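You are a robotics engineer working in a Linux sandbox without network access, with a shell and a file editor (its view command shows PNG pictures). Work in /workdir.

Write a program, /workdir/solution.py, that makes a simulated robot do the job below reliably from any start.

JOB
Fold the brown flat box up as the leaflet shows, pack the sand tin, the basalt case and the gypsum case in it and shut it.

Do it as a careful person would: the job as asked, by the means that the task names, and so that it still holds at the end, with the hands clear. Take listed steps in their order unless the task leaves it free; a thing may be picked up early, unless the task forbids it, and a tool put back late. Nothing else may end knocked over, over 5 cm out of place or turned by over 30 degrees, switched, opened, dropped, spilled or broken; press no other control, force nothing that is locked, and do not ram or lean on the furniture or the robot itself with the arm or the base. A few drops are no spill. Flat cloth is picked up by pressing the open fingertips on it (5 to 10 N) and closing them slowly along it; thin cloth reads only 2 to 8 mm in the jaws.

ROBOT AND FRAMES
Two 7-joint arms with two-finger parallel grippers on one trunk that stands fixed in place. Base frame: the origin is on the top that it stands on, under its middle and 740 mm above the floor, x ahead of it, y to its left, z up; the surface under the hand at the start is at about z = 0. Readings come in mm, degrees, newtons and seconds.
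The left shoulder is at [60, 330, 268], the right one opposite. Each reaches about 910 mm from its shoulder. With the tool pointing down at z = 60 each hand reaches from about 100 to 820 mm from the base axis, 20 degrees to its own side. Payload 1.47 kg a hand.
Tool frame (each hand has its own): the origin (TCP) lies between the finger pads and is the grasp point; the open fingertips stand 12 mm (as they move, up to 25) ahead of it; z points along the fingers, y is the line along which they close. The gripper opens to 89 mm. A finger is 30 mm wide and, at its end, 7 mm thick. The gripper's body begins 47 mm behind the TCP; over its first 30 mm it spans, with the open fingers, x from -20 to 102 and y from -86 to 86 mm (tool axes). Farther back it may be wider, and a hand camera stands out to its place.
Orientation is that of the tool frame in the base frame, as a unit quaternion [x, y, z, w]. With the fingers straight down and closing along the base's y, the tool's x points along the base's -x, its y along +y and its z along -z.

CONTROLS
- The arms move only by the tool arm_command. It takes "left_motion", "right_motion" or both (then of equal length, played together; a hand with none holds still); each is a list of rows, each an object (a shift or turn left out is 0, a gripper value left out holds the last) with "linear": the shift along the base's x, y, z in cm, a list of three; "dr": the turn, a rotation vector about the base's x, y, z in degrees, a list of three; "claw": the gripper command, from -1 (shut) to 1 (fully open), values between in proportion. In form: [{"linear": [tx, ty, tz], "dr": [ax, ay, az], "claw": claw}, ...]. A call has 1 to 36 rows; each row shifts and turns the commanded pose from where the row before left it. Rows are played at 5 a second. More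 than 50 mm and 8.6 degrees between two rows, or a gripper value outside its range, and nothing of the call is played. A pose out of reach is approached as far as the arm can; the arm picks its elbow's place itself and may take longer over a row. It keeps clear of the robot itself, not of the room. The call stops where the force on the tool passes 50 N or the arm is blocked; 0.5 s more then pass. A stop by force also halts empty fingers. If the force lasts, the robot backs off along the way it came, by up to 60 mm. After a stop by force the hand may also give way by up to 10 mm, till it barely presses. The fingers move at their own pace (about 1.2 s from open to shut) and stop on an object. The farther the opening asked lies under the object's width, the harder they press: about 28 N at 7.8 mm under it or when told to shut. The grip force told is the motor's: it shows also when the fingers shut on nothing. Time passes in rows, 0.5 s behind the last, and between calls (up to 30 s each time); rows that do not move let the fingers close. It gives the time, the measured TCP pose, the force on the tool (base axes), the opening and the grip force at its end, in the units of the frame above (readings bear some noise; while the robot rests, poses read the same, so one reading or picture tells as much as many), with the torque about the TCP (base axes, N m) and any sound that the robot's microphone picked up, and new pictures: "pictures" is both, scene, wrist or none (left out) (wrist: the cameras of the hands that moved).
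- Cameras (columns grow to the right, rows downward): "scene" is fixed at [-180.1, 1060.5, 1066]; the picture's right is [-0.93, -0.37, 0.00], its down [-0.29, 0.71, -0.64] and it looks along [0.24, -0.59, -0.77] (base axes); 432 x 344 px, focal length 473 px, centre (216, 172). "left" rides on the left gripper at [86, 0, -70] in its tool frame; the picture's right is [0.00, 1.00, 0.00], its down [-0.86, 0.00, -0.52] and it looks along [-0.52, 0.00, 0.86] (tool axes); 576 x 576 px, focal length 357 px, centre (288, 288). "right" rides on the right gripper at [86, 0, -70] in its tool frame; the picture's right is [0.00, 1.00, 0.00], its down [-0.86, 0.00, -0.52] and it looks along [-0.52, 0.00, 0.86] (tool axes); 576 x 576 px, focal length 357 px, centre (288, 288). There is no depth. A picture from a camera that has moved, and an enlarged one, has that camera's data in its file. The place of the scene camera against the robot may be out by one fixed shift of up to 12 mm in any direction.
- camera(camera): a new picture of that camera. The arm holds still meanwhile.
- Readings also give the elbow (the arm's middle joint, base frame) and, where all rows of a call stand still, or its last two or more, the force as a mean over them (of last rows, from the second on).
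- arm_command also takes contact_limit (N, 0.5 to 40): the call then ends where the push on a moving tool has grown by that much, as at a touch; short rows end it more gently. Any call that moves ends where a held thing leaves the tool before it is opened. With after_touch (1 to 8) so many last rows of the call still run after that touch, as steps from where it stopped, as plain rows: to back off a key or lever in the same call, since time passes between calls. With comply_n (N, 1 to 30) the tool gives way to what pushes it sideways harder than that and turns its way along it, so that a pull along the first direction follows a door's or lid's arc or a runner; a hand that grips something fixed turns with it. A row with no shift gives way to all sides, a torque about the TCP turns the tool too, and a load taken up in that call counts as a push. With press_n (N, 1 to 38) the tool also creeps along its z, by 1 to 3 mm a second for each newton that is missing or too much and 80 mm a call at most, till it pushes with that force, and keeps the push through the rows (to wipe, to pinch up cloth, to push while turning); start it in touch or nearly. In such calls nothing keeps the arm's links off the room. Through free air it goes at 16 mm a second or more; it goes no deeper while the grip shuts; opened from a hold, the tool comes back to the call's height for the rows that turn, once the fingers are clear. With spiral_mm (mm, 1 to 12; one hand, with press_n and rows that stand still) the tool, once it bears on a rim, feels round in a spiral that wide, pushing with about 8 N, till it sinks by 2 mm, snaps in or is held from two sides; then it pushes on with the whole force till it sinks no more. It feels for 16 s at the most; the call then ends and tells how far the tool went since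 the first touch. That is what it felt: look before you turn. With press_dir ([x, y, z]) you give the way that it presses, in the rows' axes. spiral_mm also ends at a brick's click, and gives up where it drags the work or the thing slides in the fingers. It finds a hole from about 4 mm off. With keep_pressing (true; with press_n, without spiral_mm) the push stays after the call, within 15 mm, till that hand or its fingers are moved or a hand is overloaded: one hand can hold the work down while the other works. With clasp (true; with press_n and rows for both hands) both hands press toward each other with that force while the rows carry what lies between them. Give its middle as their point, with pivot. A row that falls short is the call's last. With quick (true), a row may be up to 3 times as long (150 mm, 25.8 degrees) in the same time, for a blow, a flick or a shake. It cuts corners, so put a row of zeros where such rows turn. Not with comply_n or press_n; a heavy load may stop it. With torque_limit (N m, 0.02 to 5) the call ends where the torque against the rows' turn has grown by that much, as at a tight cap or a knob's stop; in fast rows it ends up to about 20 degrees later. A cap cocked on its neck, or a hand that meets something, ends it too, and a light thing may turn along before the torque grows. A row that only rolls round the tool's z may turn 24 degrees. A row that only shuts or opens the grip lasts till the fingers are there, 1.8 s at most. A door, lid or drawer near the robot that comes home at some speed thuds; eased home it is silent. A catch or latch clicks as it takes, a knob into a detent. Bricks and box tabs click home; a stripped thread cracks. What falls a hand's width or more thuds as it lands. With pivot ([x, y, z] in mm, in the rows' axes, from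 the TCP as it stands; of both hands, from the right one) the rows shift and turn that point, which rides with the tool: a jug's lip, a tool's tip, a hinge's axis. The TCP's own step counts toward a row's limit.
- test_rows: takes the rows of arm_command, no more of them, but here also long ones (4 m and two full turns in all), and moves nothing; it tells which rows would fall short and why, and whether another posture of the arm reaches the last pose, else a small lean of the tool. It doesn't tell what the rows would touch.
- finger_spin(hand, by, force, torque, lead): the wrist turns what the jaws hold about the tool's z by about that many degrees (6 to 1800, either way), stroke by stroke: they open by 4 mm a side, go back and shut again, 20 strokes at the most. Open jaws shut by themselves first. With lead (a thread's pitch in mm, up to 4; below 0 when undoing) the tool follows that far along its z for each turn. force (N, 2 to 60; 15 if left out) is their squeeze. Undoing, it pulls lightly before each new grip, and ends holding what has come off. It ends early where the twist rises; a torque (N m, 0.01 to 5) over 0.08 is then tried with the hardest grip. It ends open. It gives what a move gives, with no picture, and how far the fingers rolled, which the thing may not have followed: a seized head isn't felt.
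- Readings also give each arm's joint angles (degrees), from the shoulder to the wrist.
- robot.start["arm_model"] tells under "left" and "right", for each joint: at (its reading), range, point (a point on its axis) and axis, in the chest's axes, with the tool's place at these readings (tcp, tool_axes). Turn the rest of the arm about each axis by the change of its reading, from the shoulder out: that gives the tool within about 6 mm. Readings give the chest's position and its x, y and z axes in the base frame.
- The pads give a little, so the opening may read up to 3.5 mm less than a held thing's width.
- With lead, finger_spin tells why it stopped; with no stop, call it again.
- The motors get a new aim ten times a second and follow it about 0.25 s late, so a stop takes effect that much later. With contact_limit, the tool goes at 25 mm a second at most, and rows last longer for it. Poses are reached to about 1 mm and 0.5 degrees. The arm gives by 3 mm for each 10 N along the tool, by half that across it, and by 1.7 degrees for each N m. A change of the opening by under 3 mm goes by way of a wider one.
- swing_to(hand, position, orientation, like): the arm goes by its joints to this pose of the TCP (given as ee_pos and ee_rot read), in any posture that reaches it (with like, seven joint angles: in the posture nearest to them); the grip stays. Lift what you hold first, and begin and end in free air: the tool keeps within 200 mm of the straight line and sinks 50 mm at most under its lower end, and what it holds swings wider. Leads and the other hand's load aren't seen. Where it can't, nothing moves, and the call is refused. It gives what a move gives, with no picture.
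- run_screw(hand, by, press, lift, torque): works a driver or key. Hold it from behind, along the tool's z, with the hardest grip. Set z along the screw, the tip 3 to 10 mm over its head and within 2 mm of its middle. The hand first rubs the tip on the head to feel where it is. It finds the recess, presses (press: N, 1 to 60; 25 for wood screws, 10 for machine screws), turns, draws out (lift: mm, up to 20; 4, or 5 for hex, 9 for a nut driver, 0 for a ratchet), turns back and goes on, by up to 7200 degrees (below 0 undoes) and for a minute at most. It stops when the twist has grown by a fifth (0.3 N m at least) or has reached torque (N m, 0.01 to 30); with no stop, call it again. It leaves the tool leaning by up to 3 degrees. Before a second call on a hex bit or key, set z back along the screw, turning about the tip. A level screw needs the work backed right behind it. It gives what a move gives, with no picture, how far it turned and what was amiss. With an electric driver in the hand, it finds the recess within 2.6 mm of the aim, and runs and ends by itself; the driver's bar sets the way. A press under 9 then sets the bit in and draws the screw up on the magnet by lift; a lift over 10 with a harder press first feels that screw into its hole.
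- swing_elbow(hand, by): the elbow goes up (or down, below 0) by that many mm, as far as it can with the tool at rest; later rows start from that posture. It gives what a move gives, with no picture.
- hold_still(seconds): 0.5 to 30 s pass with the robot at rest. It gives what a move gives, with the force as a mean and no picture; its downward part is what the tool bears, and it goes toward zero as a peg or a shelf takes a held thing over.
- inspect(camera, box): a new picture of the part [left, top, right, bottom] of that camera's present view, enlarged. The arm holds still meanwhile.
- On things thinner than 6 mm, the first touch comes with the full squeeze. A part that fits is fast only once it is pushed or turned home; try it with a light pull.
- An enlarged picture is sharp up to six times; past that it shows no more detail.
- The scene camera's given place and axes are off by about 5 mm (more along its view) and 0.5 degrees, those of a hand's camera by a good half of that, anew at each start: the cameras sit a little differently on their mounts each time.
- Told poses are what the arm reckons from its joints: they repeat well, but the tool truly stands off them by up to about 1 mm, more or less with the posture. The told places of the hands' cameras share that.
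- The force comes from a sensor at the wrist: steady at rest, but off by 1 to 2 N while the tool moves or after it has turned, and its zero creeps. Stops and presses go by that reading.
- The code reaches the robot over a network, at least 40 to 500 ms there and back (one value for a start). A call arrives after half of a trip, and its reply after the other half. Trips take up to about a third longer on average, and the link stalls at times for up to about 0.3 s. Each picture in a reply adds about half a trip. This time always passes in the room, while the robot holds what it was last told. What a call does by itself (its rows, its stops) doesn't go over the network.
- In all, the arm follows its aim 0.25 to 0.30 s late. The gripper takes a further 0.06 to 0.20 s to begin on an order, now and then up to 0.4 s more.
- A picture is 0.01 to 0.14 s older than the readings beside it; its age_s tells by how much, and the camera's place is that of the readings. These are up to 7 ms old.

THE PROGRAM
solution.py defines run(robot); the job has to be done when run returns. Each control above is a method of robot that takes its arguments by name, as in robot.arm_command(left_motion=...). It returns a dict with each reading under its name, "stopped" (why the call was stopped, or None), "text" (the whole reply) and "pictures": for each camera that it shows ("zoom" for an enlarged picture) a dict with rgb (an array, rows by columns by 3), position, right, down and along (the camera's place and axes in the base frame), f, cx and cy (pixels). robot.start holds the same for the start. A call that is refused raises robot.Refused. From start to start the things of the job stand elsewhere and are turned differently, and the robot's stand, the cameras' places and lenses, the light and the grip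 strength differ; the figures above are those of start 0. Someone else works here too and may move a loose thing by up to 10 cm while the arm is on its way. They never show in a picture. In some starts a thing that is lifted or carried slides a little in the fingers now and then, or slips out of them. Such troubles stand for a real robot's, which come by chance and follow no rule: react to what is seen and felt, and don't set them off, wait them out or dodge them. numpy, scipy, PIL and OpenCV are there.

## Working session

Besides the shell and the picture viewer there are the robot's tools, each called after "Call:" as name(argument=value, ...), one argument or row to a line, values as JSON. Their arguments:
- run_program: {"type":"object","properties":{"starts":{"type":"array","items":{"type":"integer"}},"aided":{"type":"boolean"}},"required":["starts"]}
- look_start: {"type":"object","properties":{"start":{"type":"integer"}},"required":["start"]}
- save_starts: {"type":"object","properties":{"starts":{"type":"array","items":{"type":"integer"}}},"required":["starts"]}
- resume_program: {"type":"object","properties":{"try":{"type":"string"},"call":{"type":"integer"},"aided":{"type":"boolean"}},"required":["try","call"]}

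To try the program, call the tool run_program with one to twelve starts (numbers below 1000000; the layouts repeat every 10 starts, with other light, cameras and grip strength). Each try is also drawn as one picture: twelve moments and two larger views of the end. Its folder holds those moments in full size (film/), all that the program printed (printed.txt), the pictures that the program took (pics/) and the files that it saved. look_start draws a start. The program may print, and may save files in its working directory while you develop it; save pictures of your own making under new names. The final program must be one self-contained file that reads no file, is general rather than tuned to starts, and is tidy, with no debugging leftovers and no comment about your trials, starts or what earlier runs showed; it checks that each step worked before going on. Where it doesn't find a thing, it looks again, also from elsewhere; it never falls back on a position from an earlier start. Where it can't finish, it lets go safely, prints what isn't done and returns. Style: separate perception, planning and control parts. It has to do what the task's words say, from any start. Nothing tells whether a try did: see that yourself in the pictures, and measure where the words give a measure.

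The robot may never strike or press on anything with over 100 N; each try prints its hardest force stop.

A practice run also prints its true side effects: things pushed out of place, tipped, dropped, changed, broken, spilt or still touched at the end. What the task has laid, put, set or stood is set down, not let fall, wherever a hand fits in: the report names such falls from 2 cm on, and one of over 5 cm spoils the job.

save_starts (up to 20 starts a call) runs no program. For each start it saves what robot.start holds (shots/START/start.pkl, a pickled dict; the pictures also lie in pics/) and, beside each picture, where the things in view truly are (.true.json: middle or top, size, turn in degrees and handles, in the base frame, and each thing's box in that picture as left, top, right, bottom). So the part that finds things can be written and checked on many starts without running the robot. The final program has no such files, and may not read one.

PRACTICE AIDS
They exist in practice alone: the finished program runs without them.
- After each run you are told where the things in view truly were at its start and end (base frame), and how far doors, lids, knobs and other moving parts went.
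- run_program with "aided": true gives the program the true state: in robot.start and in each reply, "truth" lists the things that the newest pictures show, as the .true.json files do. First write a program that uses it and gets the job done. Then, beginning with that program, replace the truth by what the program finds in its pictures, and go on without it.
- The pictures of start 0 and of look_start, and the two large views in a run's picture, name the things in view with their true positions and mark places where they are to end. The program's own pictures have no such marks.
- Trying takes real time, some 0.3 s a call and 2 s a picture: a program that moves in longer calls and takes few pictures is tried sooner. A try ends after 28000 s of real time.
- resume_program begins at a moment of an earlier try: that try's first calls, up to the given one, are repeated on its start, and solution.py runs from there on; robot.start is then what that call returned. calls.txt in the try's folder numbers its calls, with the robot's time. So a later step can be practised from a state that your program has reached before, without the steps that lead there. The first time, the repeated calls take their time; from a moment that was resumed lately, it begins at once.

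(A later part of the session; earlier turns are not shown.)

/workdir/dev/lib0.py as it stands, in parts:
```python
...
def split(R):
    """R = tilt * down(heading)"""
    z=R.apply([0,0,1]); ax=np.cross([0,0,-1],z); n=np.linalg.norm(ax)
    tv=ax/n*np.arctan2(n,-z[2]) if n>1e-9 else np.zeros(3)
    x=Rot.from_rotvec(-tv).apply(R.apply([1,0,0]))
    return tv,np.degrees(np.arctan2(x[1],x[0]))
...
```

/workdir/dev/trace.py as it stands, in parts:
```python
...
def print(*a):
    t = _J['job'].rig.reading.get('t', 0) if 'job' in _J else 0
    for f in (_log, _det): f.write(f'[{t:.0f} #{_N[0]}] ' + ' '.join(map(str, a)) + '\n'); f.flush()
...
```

```bash
cd /workdir && wc -l src/*.py && cat src/60_job.py
```

```text
   146 src/10_geometry.py
   129 src/15_robot.py
   145 src/20_box.py
   389 src/30_perception.py
   270 src/40_steps.py
   458 src/45_planner.py
   437 src/50_control.py
   328 src/60_job.py
  2302 total
# ======================================================================
# The job
# ======================================================================

# Stops (x, y, z, heading, lean) of the left hand on a look round the table; the right hand mirrors them.
ROUND = ((290, 150, 400, 180, 0), (290, 250, 400, -165, 0), (280, 430, 400, -135, 0), (330, 400, 420, -80, 0),
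         (340, 430, 440, -20, 0), (300, 140, 420, 0, 0), (270, 230, 400, -10, 22), (270, 130, 400, 0, 22))
LOOKS = ((380, 0), (300, 55), (330, -55))   # height and swing of the viewpoints round the box
GOOD_AGREEMENT = 0.75


class Observer:
    """Takes the hand cameras round, and keeps what they have shown of the box and the samples."""

    def __init__(self, rig):
        self.rig, self.room = rig, rig.room
        self.mounts = {hand: np.vstack([TIPS_MIDDLE, np.zeros((2, 3))]) for hand in HANDS}
        self.box, self.samples = None, {}
        self.doubted = None                           # the box's place when a glance last failed to show it
        self.swerves = itertools.cycle((0, 18, 32))   # no two looks round in a row are the same

    def packed(self, name):
        return (name in self.samples and front_locked(self.box.angles)
                and abs(self.box.place.local(self.samples[name].origin)).max() < 76)

    def loose(self):
        return [name for name in SAMPLES if not self.packed(name)]

    def astray(self, name):
        """Whether a packed sample lies where a wing or the flap comes down."""
        u, v, _ = self.box.place.local(self.samples[name].point(SAMPLES[name].corners)).T
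        return abs(u).max() > 82 or v.min() < -78

    def note_box(self, box):
        """The samples in the box go along with it."""
        for name in filter(self.packed, SAMPLES):
            place, before = self.samples[name], self.box.place
            self.samples[name] = Place(*box.place.point(before.local(place.origin))[:2],
                                       place.yaw + box.place.yaw - before.yaw)
        self.box = box

    def sample_points(self, without=None):
        return np.concatenate([np.zeros((1, 3))] + [place.point(SAMPLES[name].corners)
                                                    for name, place in self.samples.items() if name != without])

    def clutter(self, without=None):
        return cKDTree(np.concatenate([self.sample_points(without)] + ([self.box.surface()] if self.box else [])))

    def views(self, hands=HANDS):
        poses = {hand: self.rig.pose(hand) for hand in HANDS}
        return [View(self.rig.robot.camera(camera=hand)["pictures"][hand], hand, self.rig.posture(hand)[0],
                     poses[hand].gap, self.room.screens(hand, poses), self.mounts[hand]) for hand in hands]

    def views_from(self, poses):
        self.rig.travel(poses, self.clutter())
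        return self.views()

    def look_round(self):
        swerve = next(self.swerves)
        return [view for x, y, z, heading, lean in ROUND for view in self.views_from(
            {hand: Pose(vec(x + swerve, side * (y + 2 * abs(swerve)), z),
                        leaning(down(side * (heading + swerve)), vec(1, 0), lean), WIDE_OPEN)
             for hand, side in zip(HANDS, (1, -1))})]

    def survey(self):
        """Finds everything on the table, and calibrates the cameras on the fingers and the flat blank."""
        views = self.look_round()
        for hand in HANDS:
            self.mounts[hand][0] = find_fingertips([view for view in views if view.hand == hand])
        for view in views:
            view.remount(self.mounts[view.hand])
        if not self.note_room(views):
            views += self.look_round()
            if not self.note_room(views):
                raise Setback("the leaflet is not seen")
        box = find_box(views, FLAT)
        for height, swing in LOOKS:
            views += self.views_from(viewpoints(self.room, box, height, swing))
        box = fit_box(views, box, mounts=self.mounts)
        if agreement(views, box) < GOOD_AGREEMENT:
            raise Setback("the flat box is not found")
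        self.box = box
        self.note_room(views)
        self.note_samples(views)

    def note_room(self, views):
        """Notes the table, the wall and the leaflet; tells whether the leaflet is seen."""
        leaflet = find_leaflet(views)
        if leaflet:
            self.room.table, wall = find_table(views, leaflet)
            self.room.solids = [wall, leaflet]
        return leaflet is not None

    def note_samples(self, views):
        for name, sample in SAMPLES.items():
            place = find_sample(views, sample, self.room.table, CARD * self.packed(name))
            if place:
                self.samples[name] = place

    def search_samples(self):
        """Looks round for samples that are missing; one that has fallen may lie askew."""
        views = self.look_round()
        self.note_samples(views)
        for name in SAMPLES.keys() - self.samples.keys():
            place = find_sample(views, SAMPLES[name], self.room.table, worst=9)
            if place:
                self.samples[name] = place

    def look(self, outcomes):
        """Finds the box anew, with its creases as expected or else as in one of the outcomes."""
        views = []
        for height, swing in LOOKS:
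            views += self.views_from(viewpoints(self.room, self.box, height, swing))
            if self.accept(views, track_box(views, self.box, outcomes)):
                return
        views = self.look_round()
        if not self.accept(views, track_box(views, find_box(views, self.box.angles), outcomes)):
            raise Setback("the box is not seen clearly")

    def accept(self, views, box):
        """Notes the box and the samples if the views bear the box out; tells whether they do."""
        if agreement(views, box) < GOOD_AGREEMENT:
            return False
        self.note_box(box)
        if not wings_tucked(box.angles):
            self.note_samples(views)
        return True

    def confirm_box(self, hands):
        """A glance from where the hands are; it does not overrule a proper look twice."""
        doubted, self.doubted = self.doubted, None
        if doubted and abs(doubted.array - self.box.place.array).max() < 3:
            return
        if agreement(self.views(hands), self.box, 4) < 0.4:
            self.doubted = self.box.place
            raise Setback("the box is not where it was")

    def confirm_sample(self, name, hand):
        """The sample's place as seen from close by."""
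        sample, before = SAMPLES[name], self.samples.pop(name)
        seen = find_sample(self.views([hand]), sample, self.room.table, worst=9)
        if seen is None:
            raise Setback(f"the {name} is not where it was")
        turned = (seen.yaw - before.yaw + sample.symmetry / 2) % sample.symmetry - sample.symmetry / 2
        self.samples[name] = replace(seen, yaw=before.yaw + turned)
        if norm(seen.origin - before.origin) > 12 or abs(turned) > 10:
            raise Setback(f"the {name} has moved")
        return self.samples[name]


class Job:
    """Looks, does the next thing that is needed, and looks again."""
    MOST_TRIES, MOST_SETBACKS, MOST_ACTIONS = 6, 20, 90

    def __init__(self, robot):
        self.room = Room(robot.start)
        self.rig = Rig(robot, self.room)
        self.seen = Observer(self.rig)
        self.planner = None
        self.outcomes = []                      # what the last step may have left
        self.unsure = None                      # a step that may look done without being so
        self.fallen = set()                     # samples that have not been set down since they slipped
        self.tries = collections.Counter()
        self.grudges = collections.Counter()    # against stances that have been tried

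    def work(self):
        setbacks = 0
        for _ in range(self.MOST_ACTIONS):
            try:
                self.observe()
                steps = steps_left(self.seen.box.angles)
                if not steps or max(self.tries[item] for item in (*steps, *self.seen.loose())) > self.MOST_TRIES:
                    break
                self.advance()
            except (Setback, self.rig.robot.Refused, ValueError) as setback:
                print("Setback:", setback)
                with contextlib.suppress(Setback, self.rig.robot.Refused):
                    self.rig.let_go()
                setbacks += 1
                if setbacks > self.MOST_SETBACKS:
                    break

    def undone(self):
        if self.seen.box is None:
            return ["find the box, fold it, pack it and shut it"]
        steps = [step.name for step in steps_left(self.seen.box.angles)]
        return steps + [f"pack the {name}" for name in self.seen.loose()]

    def observe(self):
        if self.planner is None:
            self.seen.survey()
            self.planner = Planner(self.room, self.seen.box.place.yaw)
        else:
            self.seen.look(self.outcomes)
            self.outcomes = []
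        if len(self.seen.samples) < len(SAMPLES):
            self.seen.search_samples()

    def advance(self):
        box = self.seen.box
        if wings_tucked(box.angles):   # nothing can be packed or shifted any more
            self.fold(STAGES[-1][0])
            return
        if self.unsure and is_done(self.unsure, box.angles):
            self.fold(self.unsure)
            return
        try:
            legs = self.planner.itinerary(box, steps_left(box.angles))
        except Setback:
            if box.angles == FLAT:   # the room may have been misjudged, so it is surveyed anew
                self.planner = None
            raise
        loose = self.seen.loose()
        for name in loose:
            if name not in self.seen.samples:
                self.tries[name] += 2
                raise Setback(f"the {name} is not found")
        ground = self.planner.claimed_ground(legs[:1])
        in_the_way = [name for name in loose if ground.query(self.seen.samples[name].array[:2])[0] < 95]
        if legs[0].step.kind == "tuck_wings" and self.pack(loose or self.ill_packed()):
            return
        if in_the_way and self.put_aside(in_the_way, legs):
            return
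        if len(legs[0].way) > 1:
            self.shift_box(legs[0])
        elif loose and legs[0].step.kind == "tuck_wings":
            if not self.put_aside(loose, legs):
                raise Setback(f"no hand can take the {loose[0]}")
        else:
            self.fold(legs[0].step)

    def ill_packed(self):
        return [name for name in SAMPLES
                if (name in self.fallen or self.seen.astray(name)) and self.tries[name] < self.MOST_TRIES / 2]

    def approach(self, hand, poses):
        """Takes one hand to the first of the poses, and the other out of the way of them all."""
        busy = np.array([self.room.arms[hand].posture(pose) for pose in poses])
        aside = standing_by(self.room, other(hand), self.rig.posture(other(hand)), busy)
        idle = self.room.arms[other(hand)].pose(aside)
        self.rig.travel({hand: poses[0], other(hand): idle}, self.seen.clutter())
        return idle

    def fold(self, step):
        box = self.seen.box
        casting = self.planner.casting(step, box.place, self.grudges)
        self.grudges[casting.hand, casting.worker] += 6
        self.planner.tried[step].append(box.place)
        self.rig.travel({casting.hand: box.place.pose(casting.worker.poses[0]),
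                         other(casting.hand): box.place.pose(casting.helper.poses[0])}, self.seen.clutter())
        self.seen.confirm_box(HANDS)
        self.tries[step] += 1
        self.outcomes = [step.result] + step.outcomes
        self.unsure = step if step.kind in ("fold_ear", "roll_front") and self.tries[step] < 3 else None
        Folding(self.rig, box, step, casting).perform()
        if step.kind != "roll_front" or self.rig.clicks >= TABS:
            self.unsure = None
        self.seen.note_box(box.bent(step.result))

    def shift_box(self, leg):
        box = self.seen.box
        route, grips = self.planner.route(leg), walls_to_grip(box.angles)
        if len(route) <= 2:   # a place that has to be met so exactly is a poor one
            self.planner.tried[leg.step].append(box.place)
        if grips:
            hand, stance, route = self.planner.escort(route, grips)
        else:
            hand, stance, route = self.planner.escort(route[:LONGEST_DRAG], spots_to_drag(box.place, Place(*route[-1])))
        self.approach(hand, [Place(*place).pose(stance.poses[0]) for place in route])
        self.seen.confirm_box([hand])
        work = Handwork(self.rig, box.place, hand)
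        if grips:
            work.carry(stance.poses[1].moved(9 * UP * any(map(self.seen.packed, SAMPLES))), route)
        else:
            work.drag(stance.poses[1], route)
        self.seen.note_box(Box(Place(*route[-1]), box.angles))

    def pack(self, names):
        """Puts one of these samples into the box, or first one that has fallen in there into its own slot."""
        box, places = self.seen.box, self.seen.samples
        slots = {name: free_slots(box, sample, self.seen.sample_points(name)) for name, sample in SAMPLES.items()}
        if not all(len(slots[name]) for name in names):
            names = [name for name, sample in SAMPLES.items()
                     if norm(box.place.local(places[name].origin) - vec(*sample.slot)) > 10]
        return any(self.move_sample(name, slots[name], True) for name in names)

    def put_aside(self, names, legs):
        claimed = self.planner.claimed_ground(legs)
        return any(self.move_sample(name, self.planner.free_spots(
            claimed, [place for key, place in self.seen.samples.items() if key != name]), False) for name in names)

    def move_sample(self, name, goals, into_box):
        """Takes the sample to the best of the goals; tells whether a hand can."""
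        clutter = self.seen.clutter(without=name)
        plan = self.planner.transfer(SAMPLES[name], self.seen.samples[name], goals, into_box, clutter)
        if plan is None:
            return False
        hand, grasp, width, goal = plan
        idle = self.approach(hand, [place.pose(pose) for place in (self.seen.samples[name], goal)
                                    for pose in grasp_stance(grasp.opened(WIDE_OPEN))])
        origin = self.seen.confirm_sample(name, hand)

        def bring_to(place, inside):
            self.rig.travel({hand: place.pose(grasp.at_height(HOVER).opened(None)), other(hand): idle}, clutter)
            if inside:
                self.seen.confirm_box(HANDS)
            Handwork(self.rig, place, hand).set_down(grasp, width, CARD * inside)
            self.seen.samples[name] = place
            self.fallen.discard(name)

        self.tries[name] += 0.4
        self.fallen.add(name)
        del self.seen.samples[name]
        Handwork(self.rig, origin, hand).pick_up(grasp, width)
        try:
            bring_to(goal, into_box)
        except (Setback, self.rig.robot.Refused):
            if self.rig.laden and self.rig.attempt(hand, self.rig.pose(hand).moved(60 * UP).opened(None)):
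                bring_to(origin, False)
            raise
        return True


def run(robot):
    job = Job(robot)
    job.work()
    undone = job.undone()
    print("Not done: " + "; ".join(undone) + "." if undone else "The box is folded, packed and shut.")
```

```bash
cd /workdir && python3 - <<'E'
from PIL import Image
import glob
ims=[]
for s in range(170,180):
    f=sorted(glob.glob(f'runs/063_start{s}/film/*.png'))[-1]
    im=Image.open(f).convert('RGB'); ims.append(im); print(f,im.size)
w,h=ims[0].size
sc=400/w
W,H=400,int(h*sc)
o=Image.new('RGB',(W*4,H*3))
for i,im in enumerate(ims): o.paste(im.resize((W,H)),(W*(i%4),H*(i//4)))
o.save('/tmp/ends063.png')
E
ls runs/063_start173/pics | grep png | tr '\n' ' '; wc -l runs/063_start173/calls.txt
```

```text
runs/063_start170/film/11_1425s.png (640, 400)
runs/063_start171/film/11_1457s.png (640, 400)
runs/063_start172/film/11_1694s.png (640, 400)
runs/063_start173/film/11_1765s.png (640, 400)
runs/063_start174/film/11_1479s.png (640, 400)
runs/063_start175/film/11_1616s.png (640, 400)
runs/063_start176/film/11_1463s.png (640, 400)
runs/063_start177/film/11_1784s.png (640, 400)
runs/063_start178/film/11_1501s.png (640, 400)
runs/063_start179/film/11_1478s.png (640, 400)
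000_left.png 000_right.png 000_scene.png 007_left.png 008_right.png 013_left.png 014_right.png 022_left.png 023_right.png 028_left.png 029_right.png 034_left.png 035_right.png 040_left.png 041_right.png 046_left.png 047_right.png 051_left.png 053_right.png 058_left.png 059_right.png 064_left.png 065_right.png 071_left.png 072_right.png 079_left.png 099_left.png 100_right.png 109_left.png 129_left.png 130_right.png 139_left.png 140_right.png 166_left.png 167_right.png 174_left.png 192_left.png 193_right.png 198_left.png 209_left.png 210_right.png 217_left.png 218_right.png 241_left.png 242_right.png 248_left.png 249_right.png 266_left.png 267_right.png 272_left.png 273_right.png 287_left.png 288_right.png 294_left.png 303_left.png 304_right.png 310_left.png 311_right.png 327_left.png 328_right.png 333_left.png 334_right.png 348_left.png 349_right.png 354_left.png 355_right.png 369_left.png 370_right.png 375_left.png 376_right.png 406_left.png 407_right.png 414_left.png 426_left.png 427_right.png 433_left.png 434_right.png 455_left.png 456_right.png 461_left.png 462_right.png 482_left.png 483_right.png 488_left.png 489_right.png 511_left.png 512_right.png 518_left.png 519_right.png 542_left.png 543_right.png 549_left.png 559_left.png 560_right.png 568_left.png 569_right.png 574_left.png 589_left.png 590_right.png 595_left.png 608_left.png 609_right.png 614_left.png 626_left.png 627_right.png 632_left.png 645_left.png 646_right.png 651_left.png 663_left.png 664_right.png 669_left.png 681_left.png 682_right.png 688_left.png 700_left.png 701_right.png 706_left.png 718_left.png 719_right.png 725_left.png 735_left.png 736_right.png 743_left.png 744_right.png 749_left.png 759_left.png 760_right.png 765_left.png 776_left.png 777_right.png 784_left.png 785_right.png 791_left.png 802_left.png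 803_right.png 810_left.png 811_right.png 824_left.png 825_right.png 831_left.png 832_right.png 847_left.png 848_right.png 787 runs/063_start173/calls.txt
```

View /tmp/ends063.png

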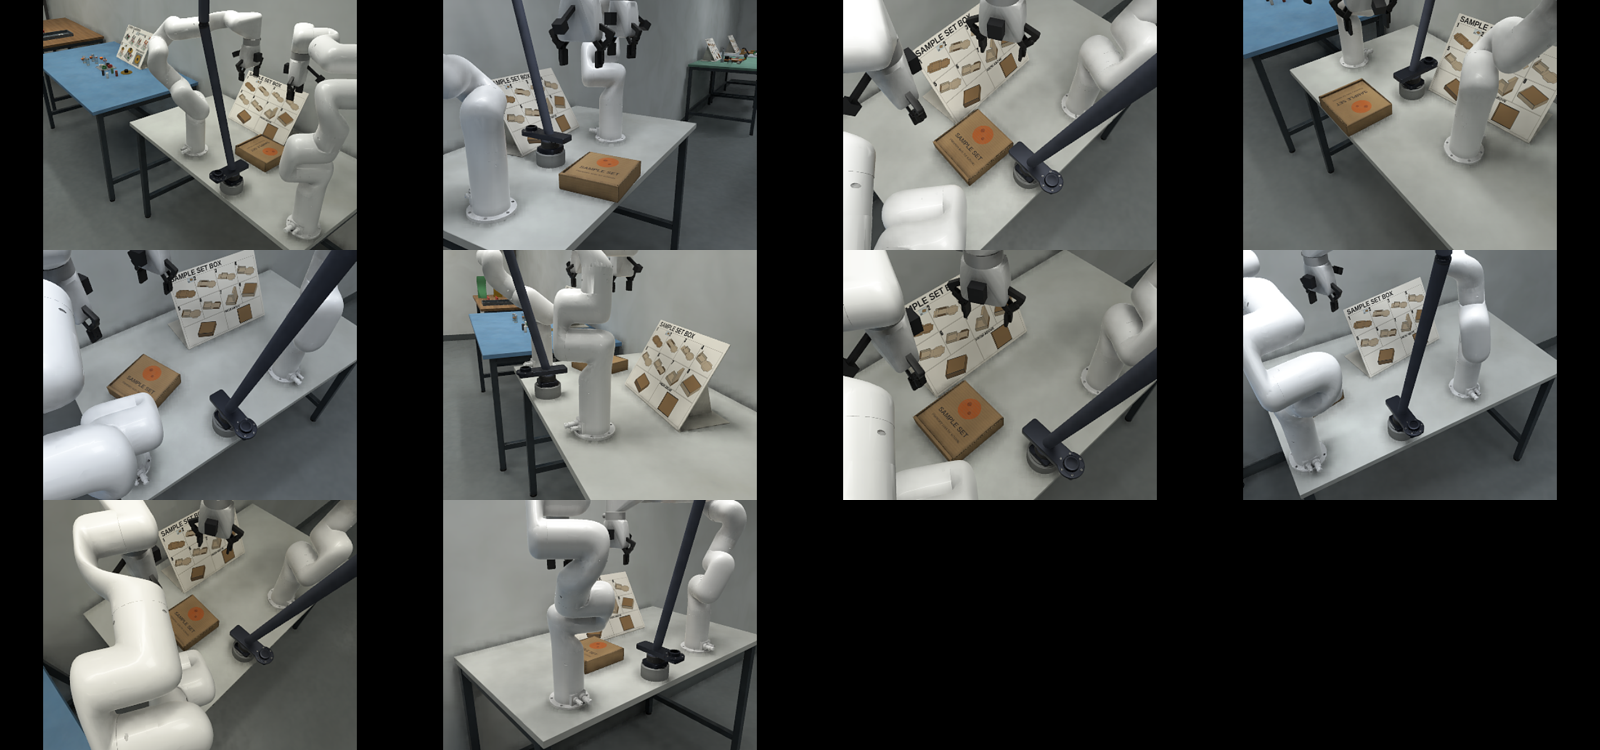

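```bash
cd /workdir && python3 - <<'E'
from PIL import Image, ImageDraw
import glob
for tag,k in (('pre',-5),('end',-1)):
    o=Image.new('RGB',(320*5,320*4))
    for i,s in enumerate(range(170,180)):
        for j,h in enumerate(('left','right')):
            f=sorted(glob.glob(f'runs/063_start{s}/pics/*_{h}.png'))[k]
            im=Image.open(f).convert('RGB').resize((320,320))
            ImageDraw.Draw(im).text((4,4),f"{s} {f.split('/')[-1]}",fill=(255,0,0))
            o.paste(im,(320*(i%5),320*(2*(i//5)+j)))
    o.save(f'/tmp/{tag}063.png')
E
```

```text
(no output)
```

View /tmp/pre063.png

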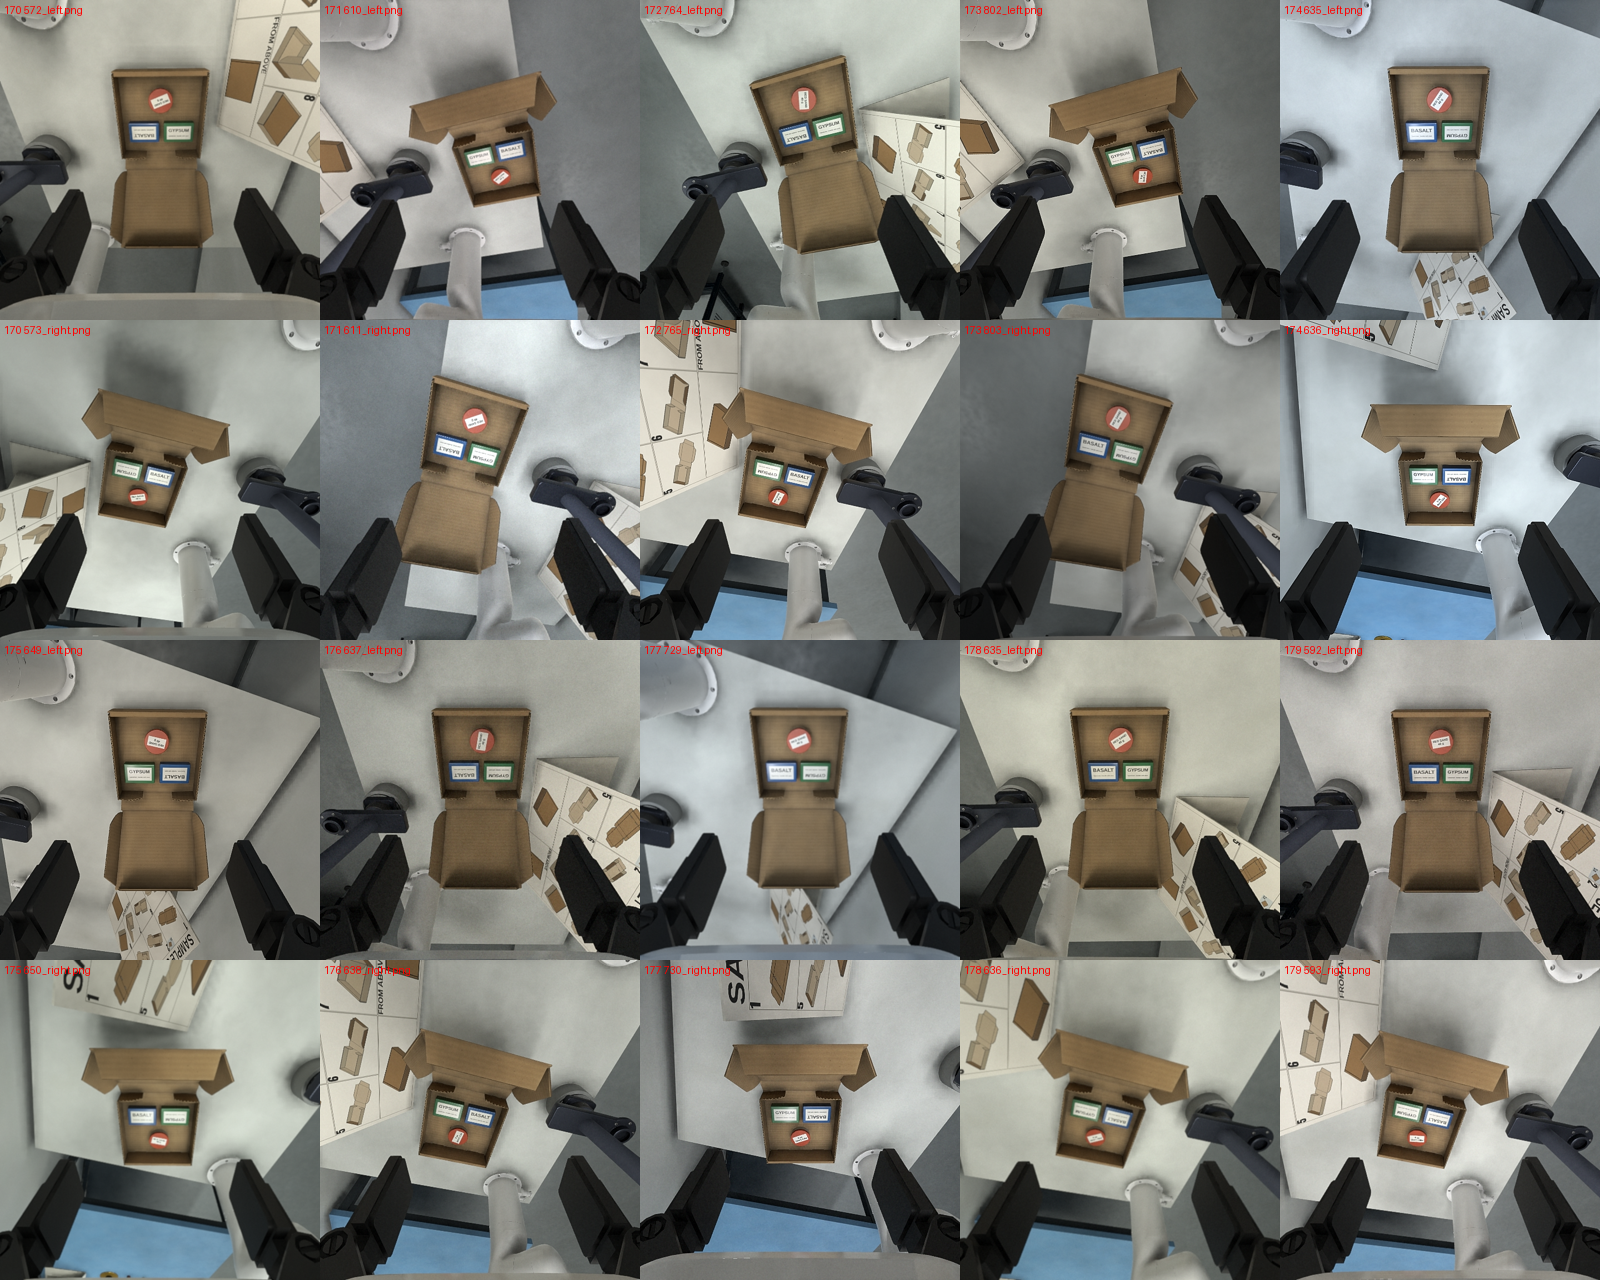

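View /tmp/end063.png

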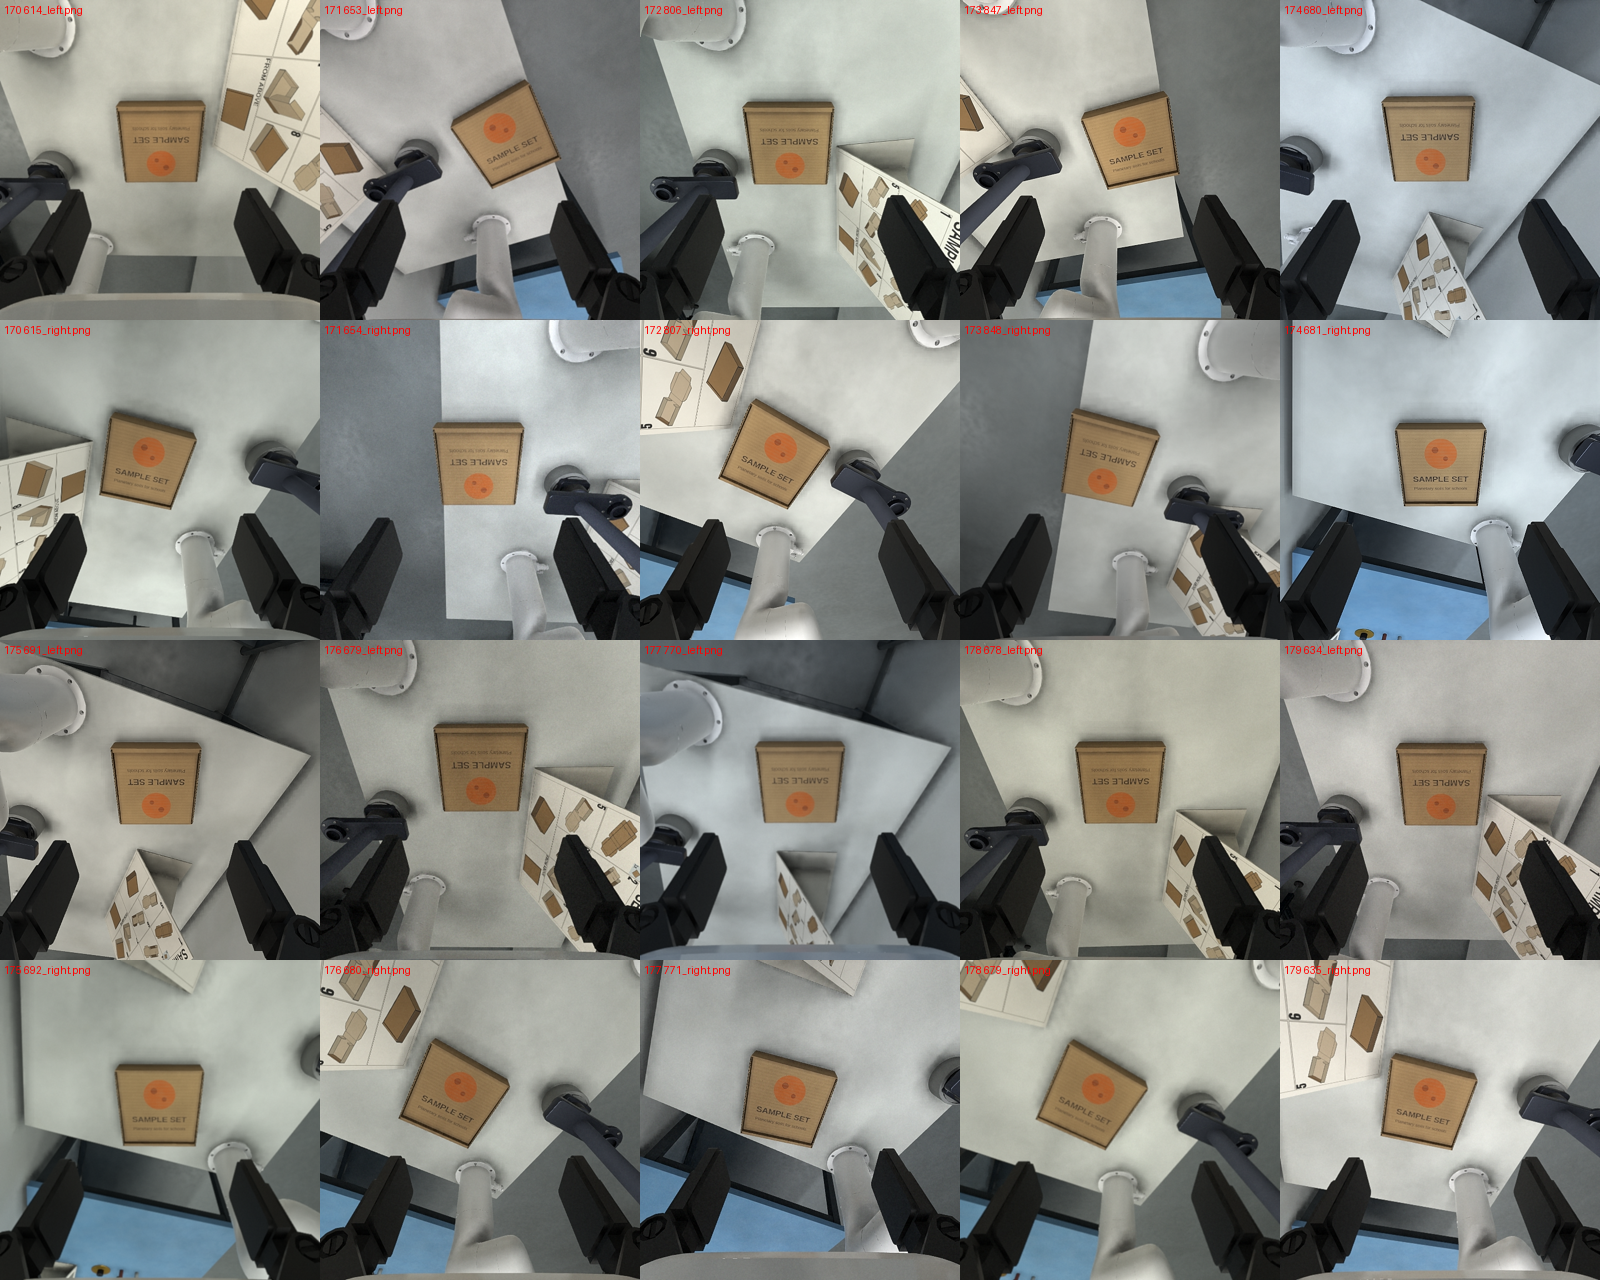

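```bash
cd /workdir && python3 - <<'E'
from PIL import Image, ImageDraw
fs='549_left 559_left 568_left 569_right 574_left 589_left 595_left 614_left 688_left 700_left 706_left 725_left'.split()
o=Image.new('RGB',(400*4,400*3))
for i,n in enumerate(fs):
    im=Image.open(f'runs/063_start173/pics/{n}.png').convert('RGB').resize((400,400))
    ImageDraw.Draw(im).text((4,4),n,fill=(255,0,0))
    o.paste(im,(400*(i%4),400*(i//4)))
o.save('/tmp/a.png')
E
sed -n 505,560p runs/063_start173/calls.txt | cut -c1-200; grep -n -i "50 N\|limit" runs/063_start173/calls.txt | head
```

```text
505 1206.4 s arm_command
506 1206.6 s camera
507 1207.0 s camera
508 1212.2 s arm_command
509 1213.7 s arm_command
510 1215.5 s arm_command
511 1217.5 s swing_to
512 1219.2 s swing_to
513 1220.8 s arm_command
514 1220.9 s camera
515 1221.3 s camera
516 1225.2 s swing_to
517 1227.7 s swing_to
518 1229.3 s swing_to
519 1230.4 s arm_command
520 1230.6 s camera
521 1232.2 s arm_command
522 1235.8 s arm_command
523 1237.4 s arm_command
524 1239.4 s arm_command
525 1242.5 s swing_to
526 1243.7 s hold_still
527 1245.5 s arm_command
528 1247.2 s arm_command
529 1248.6 s arm_command
530 1249.5 s arm_command
531 1252.6 s swing_to
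532 1255.4 s swing_to
533 1256.8 s swing_to
534 1258.6 s arm_command
535 1258.8 s camera
536 1259.2 s camera
537 1264.3 s swing_to
538 1267.2 s swing_to
539 1268.9 s swing_to
540 1270.1 s arm_command
541 1270.3 s camera
542 1271.9 s arm_command
543 1275.4 s arm_command
544 1276.6 s hold_still
545 1278.4 s arm_command
546 1281.2 s arm_command
547 1282.5 s arm_command
548 1283.5 s arm_command
549 1286.6 s swing_to
550 1289.5 s swing_to
551 1291.0 s swing_to
552 1292.3 s arm_command
553 1292.5 s camera
554 1292.9 s camera
555 1297.8 s swing_to
556 1300.7 s swing_to
557 1302.1 s swing_to
558 1303.3 s arm_command
559 1303.5 s camera
560 1305.0 s arm_command
```

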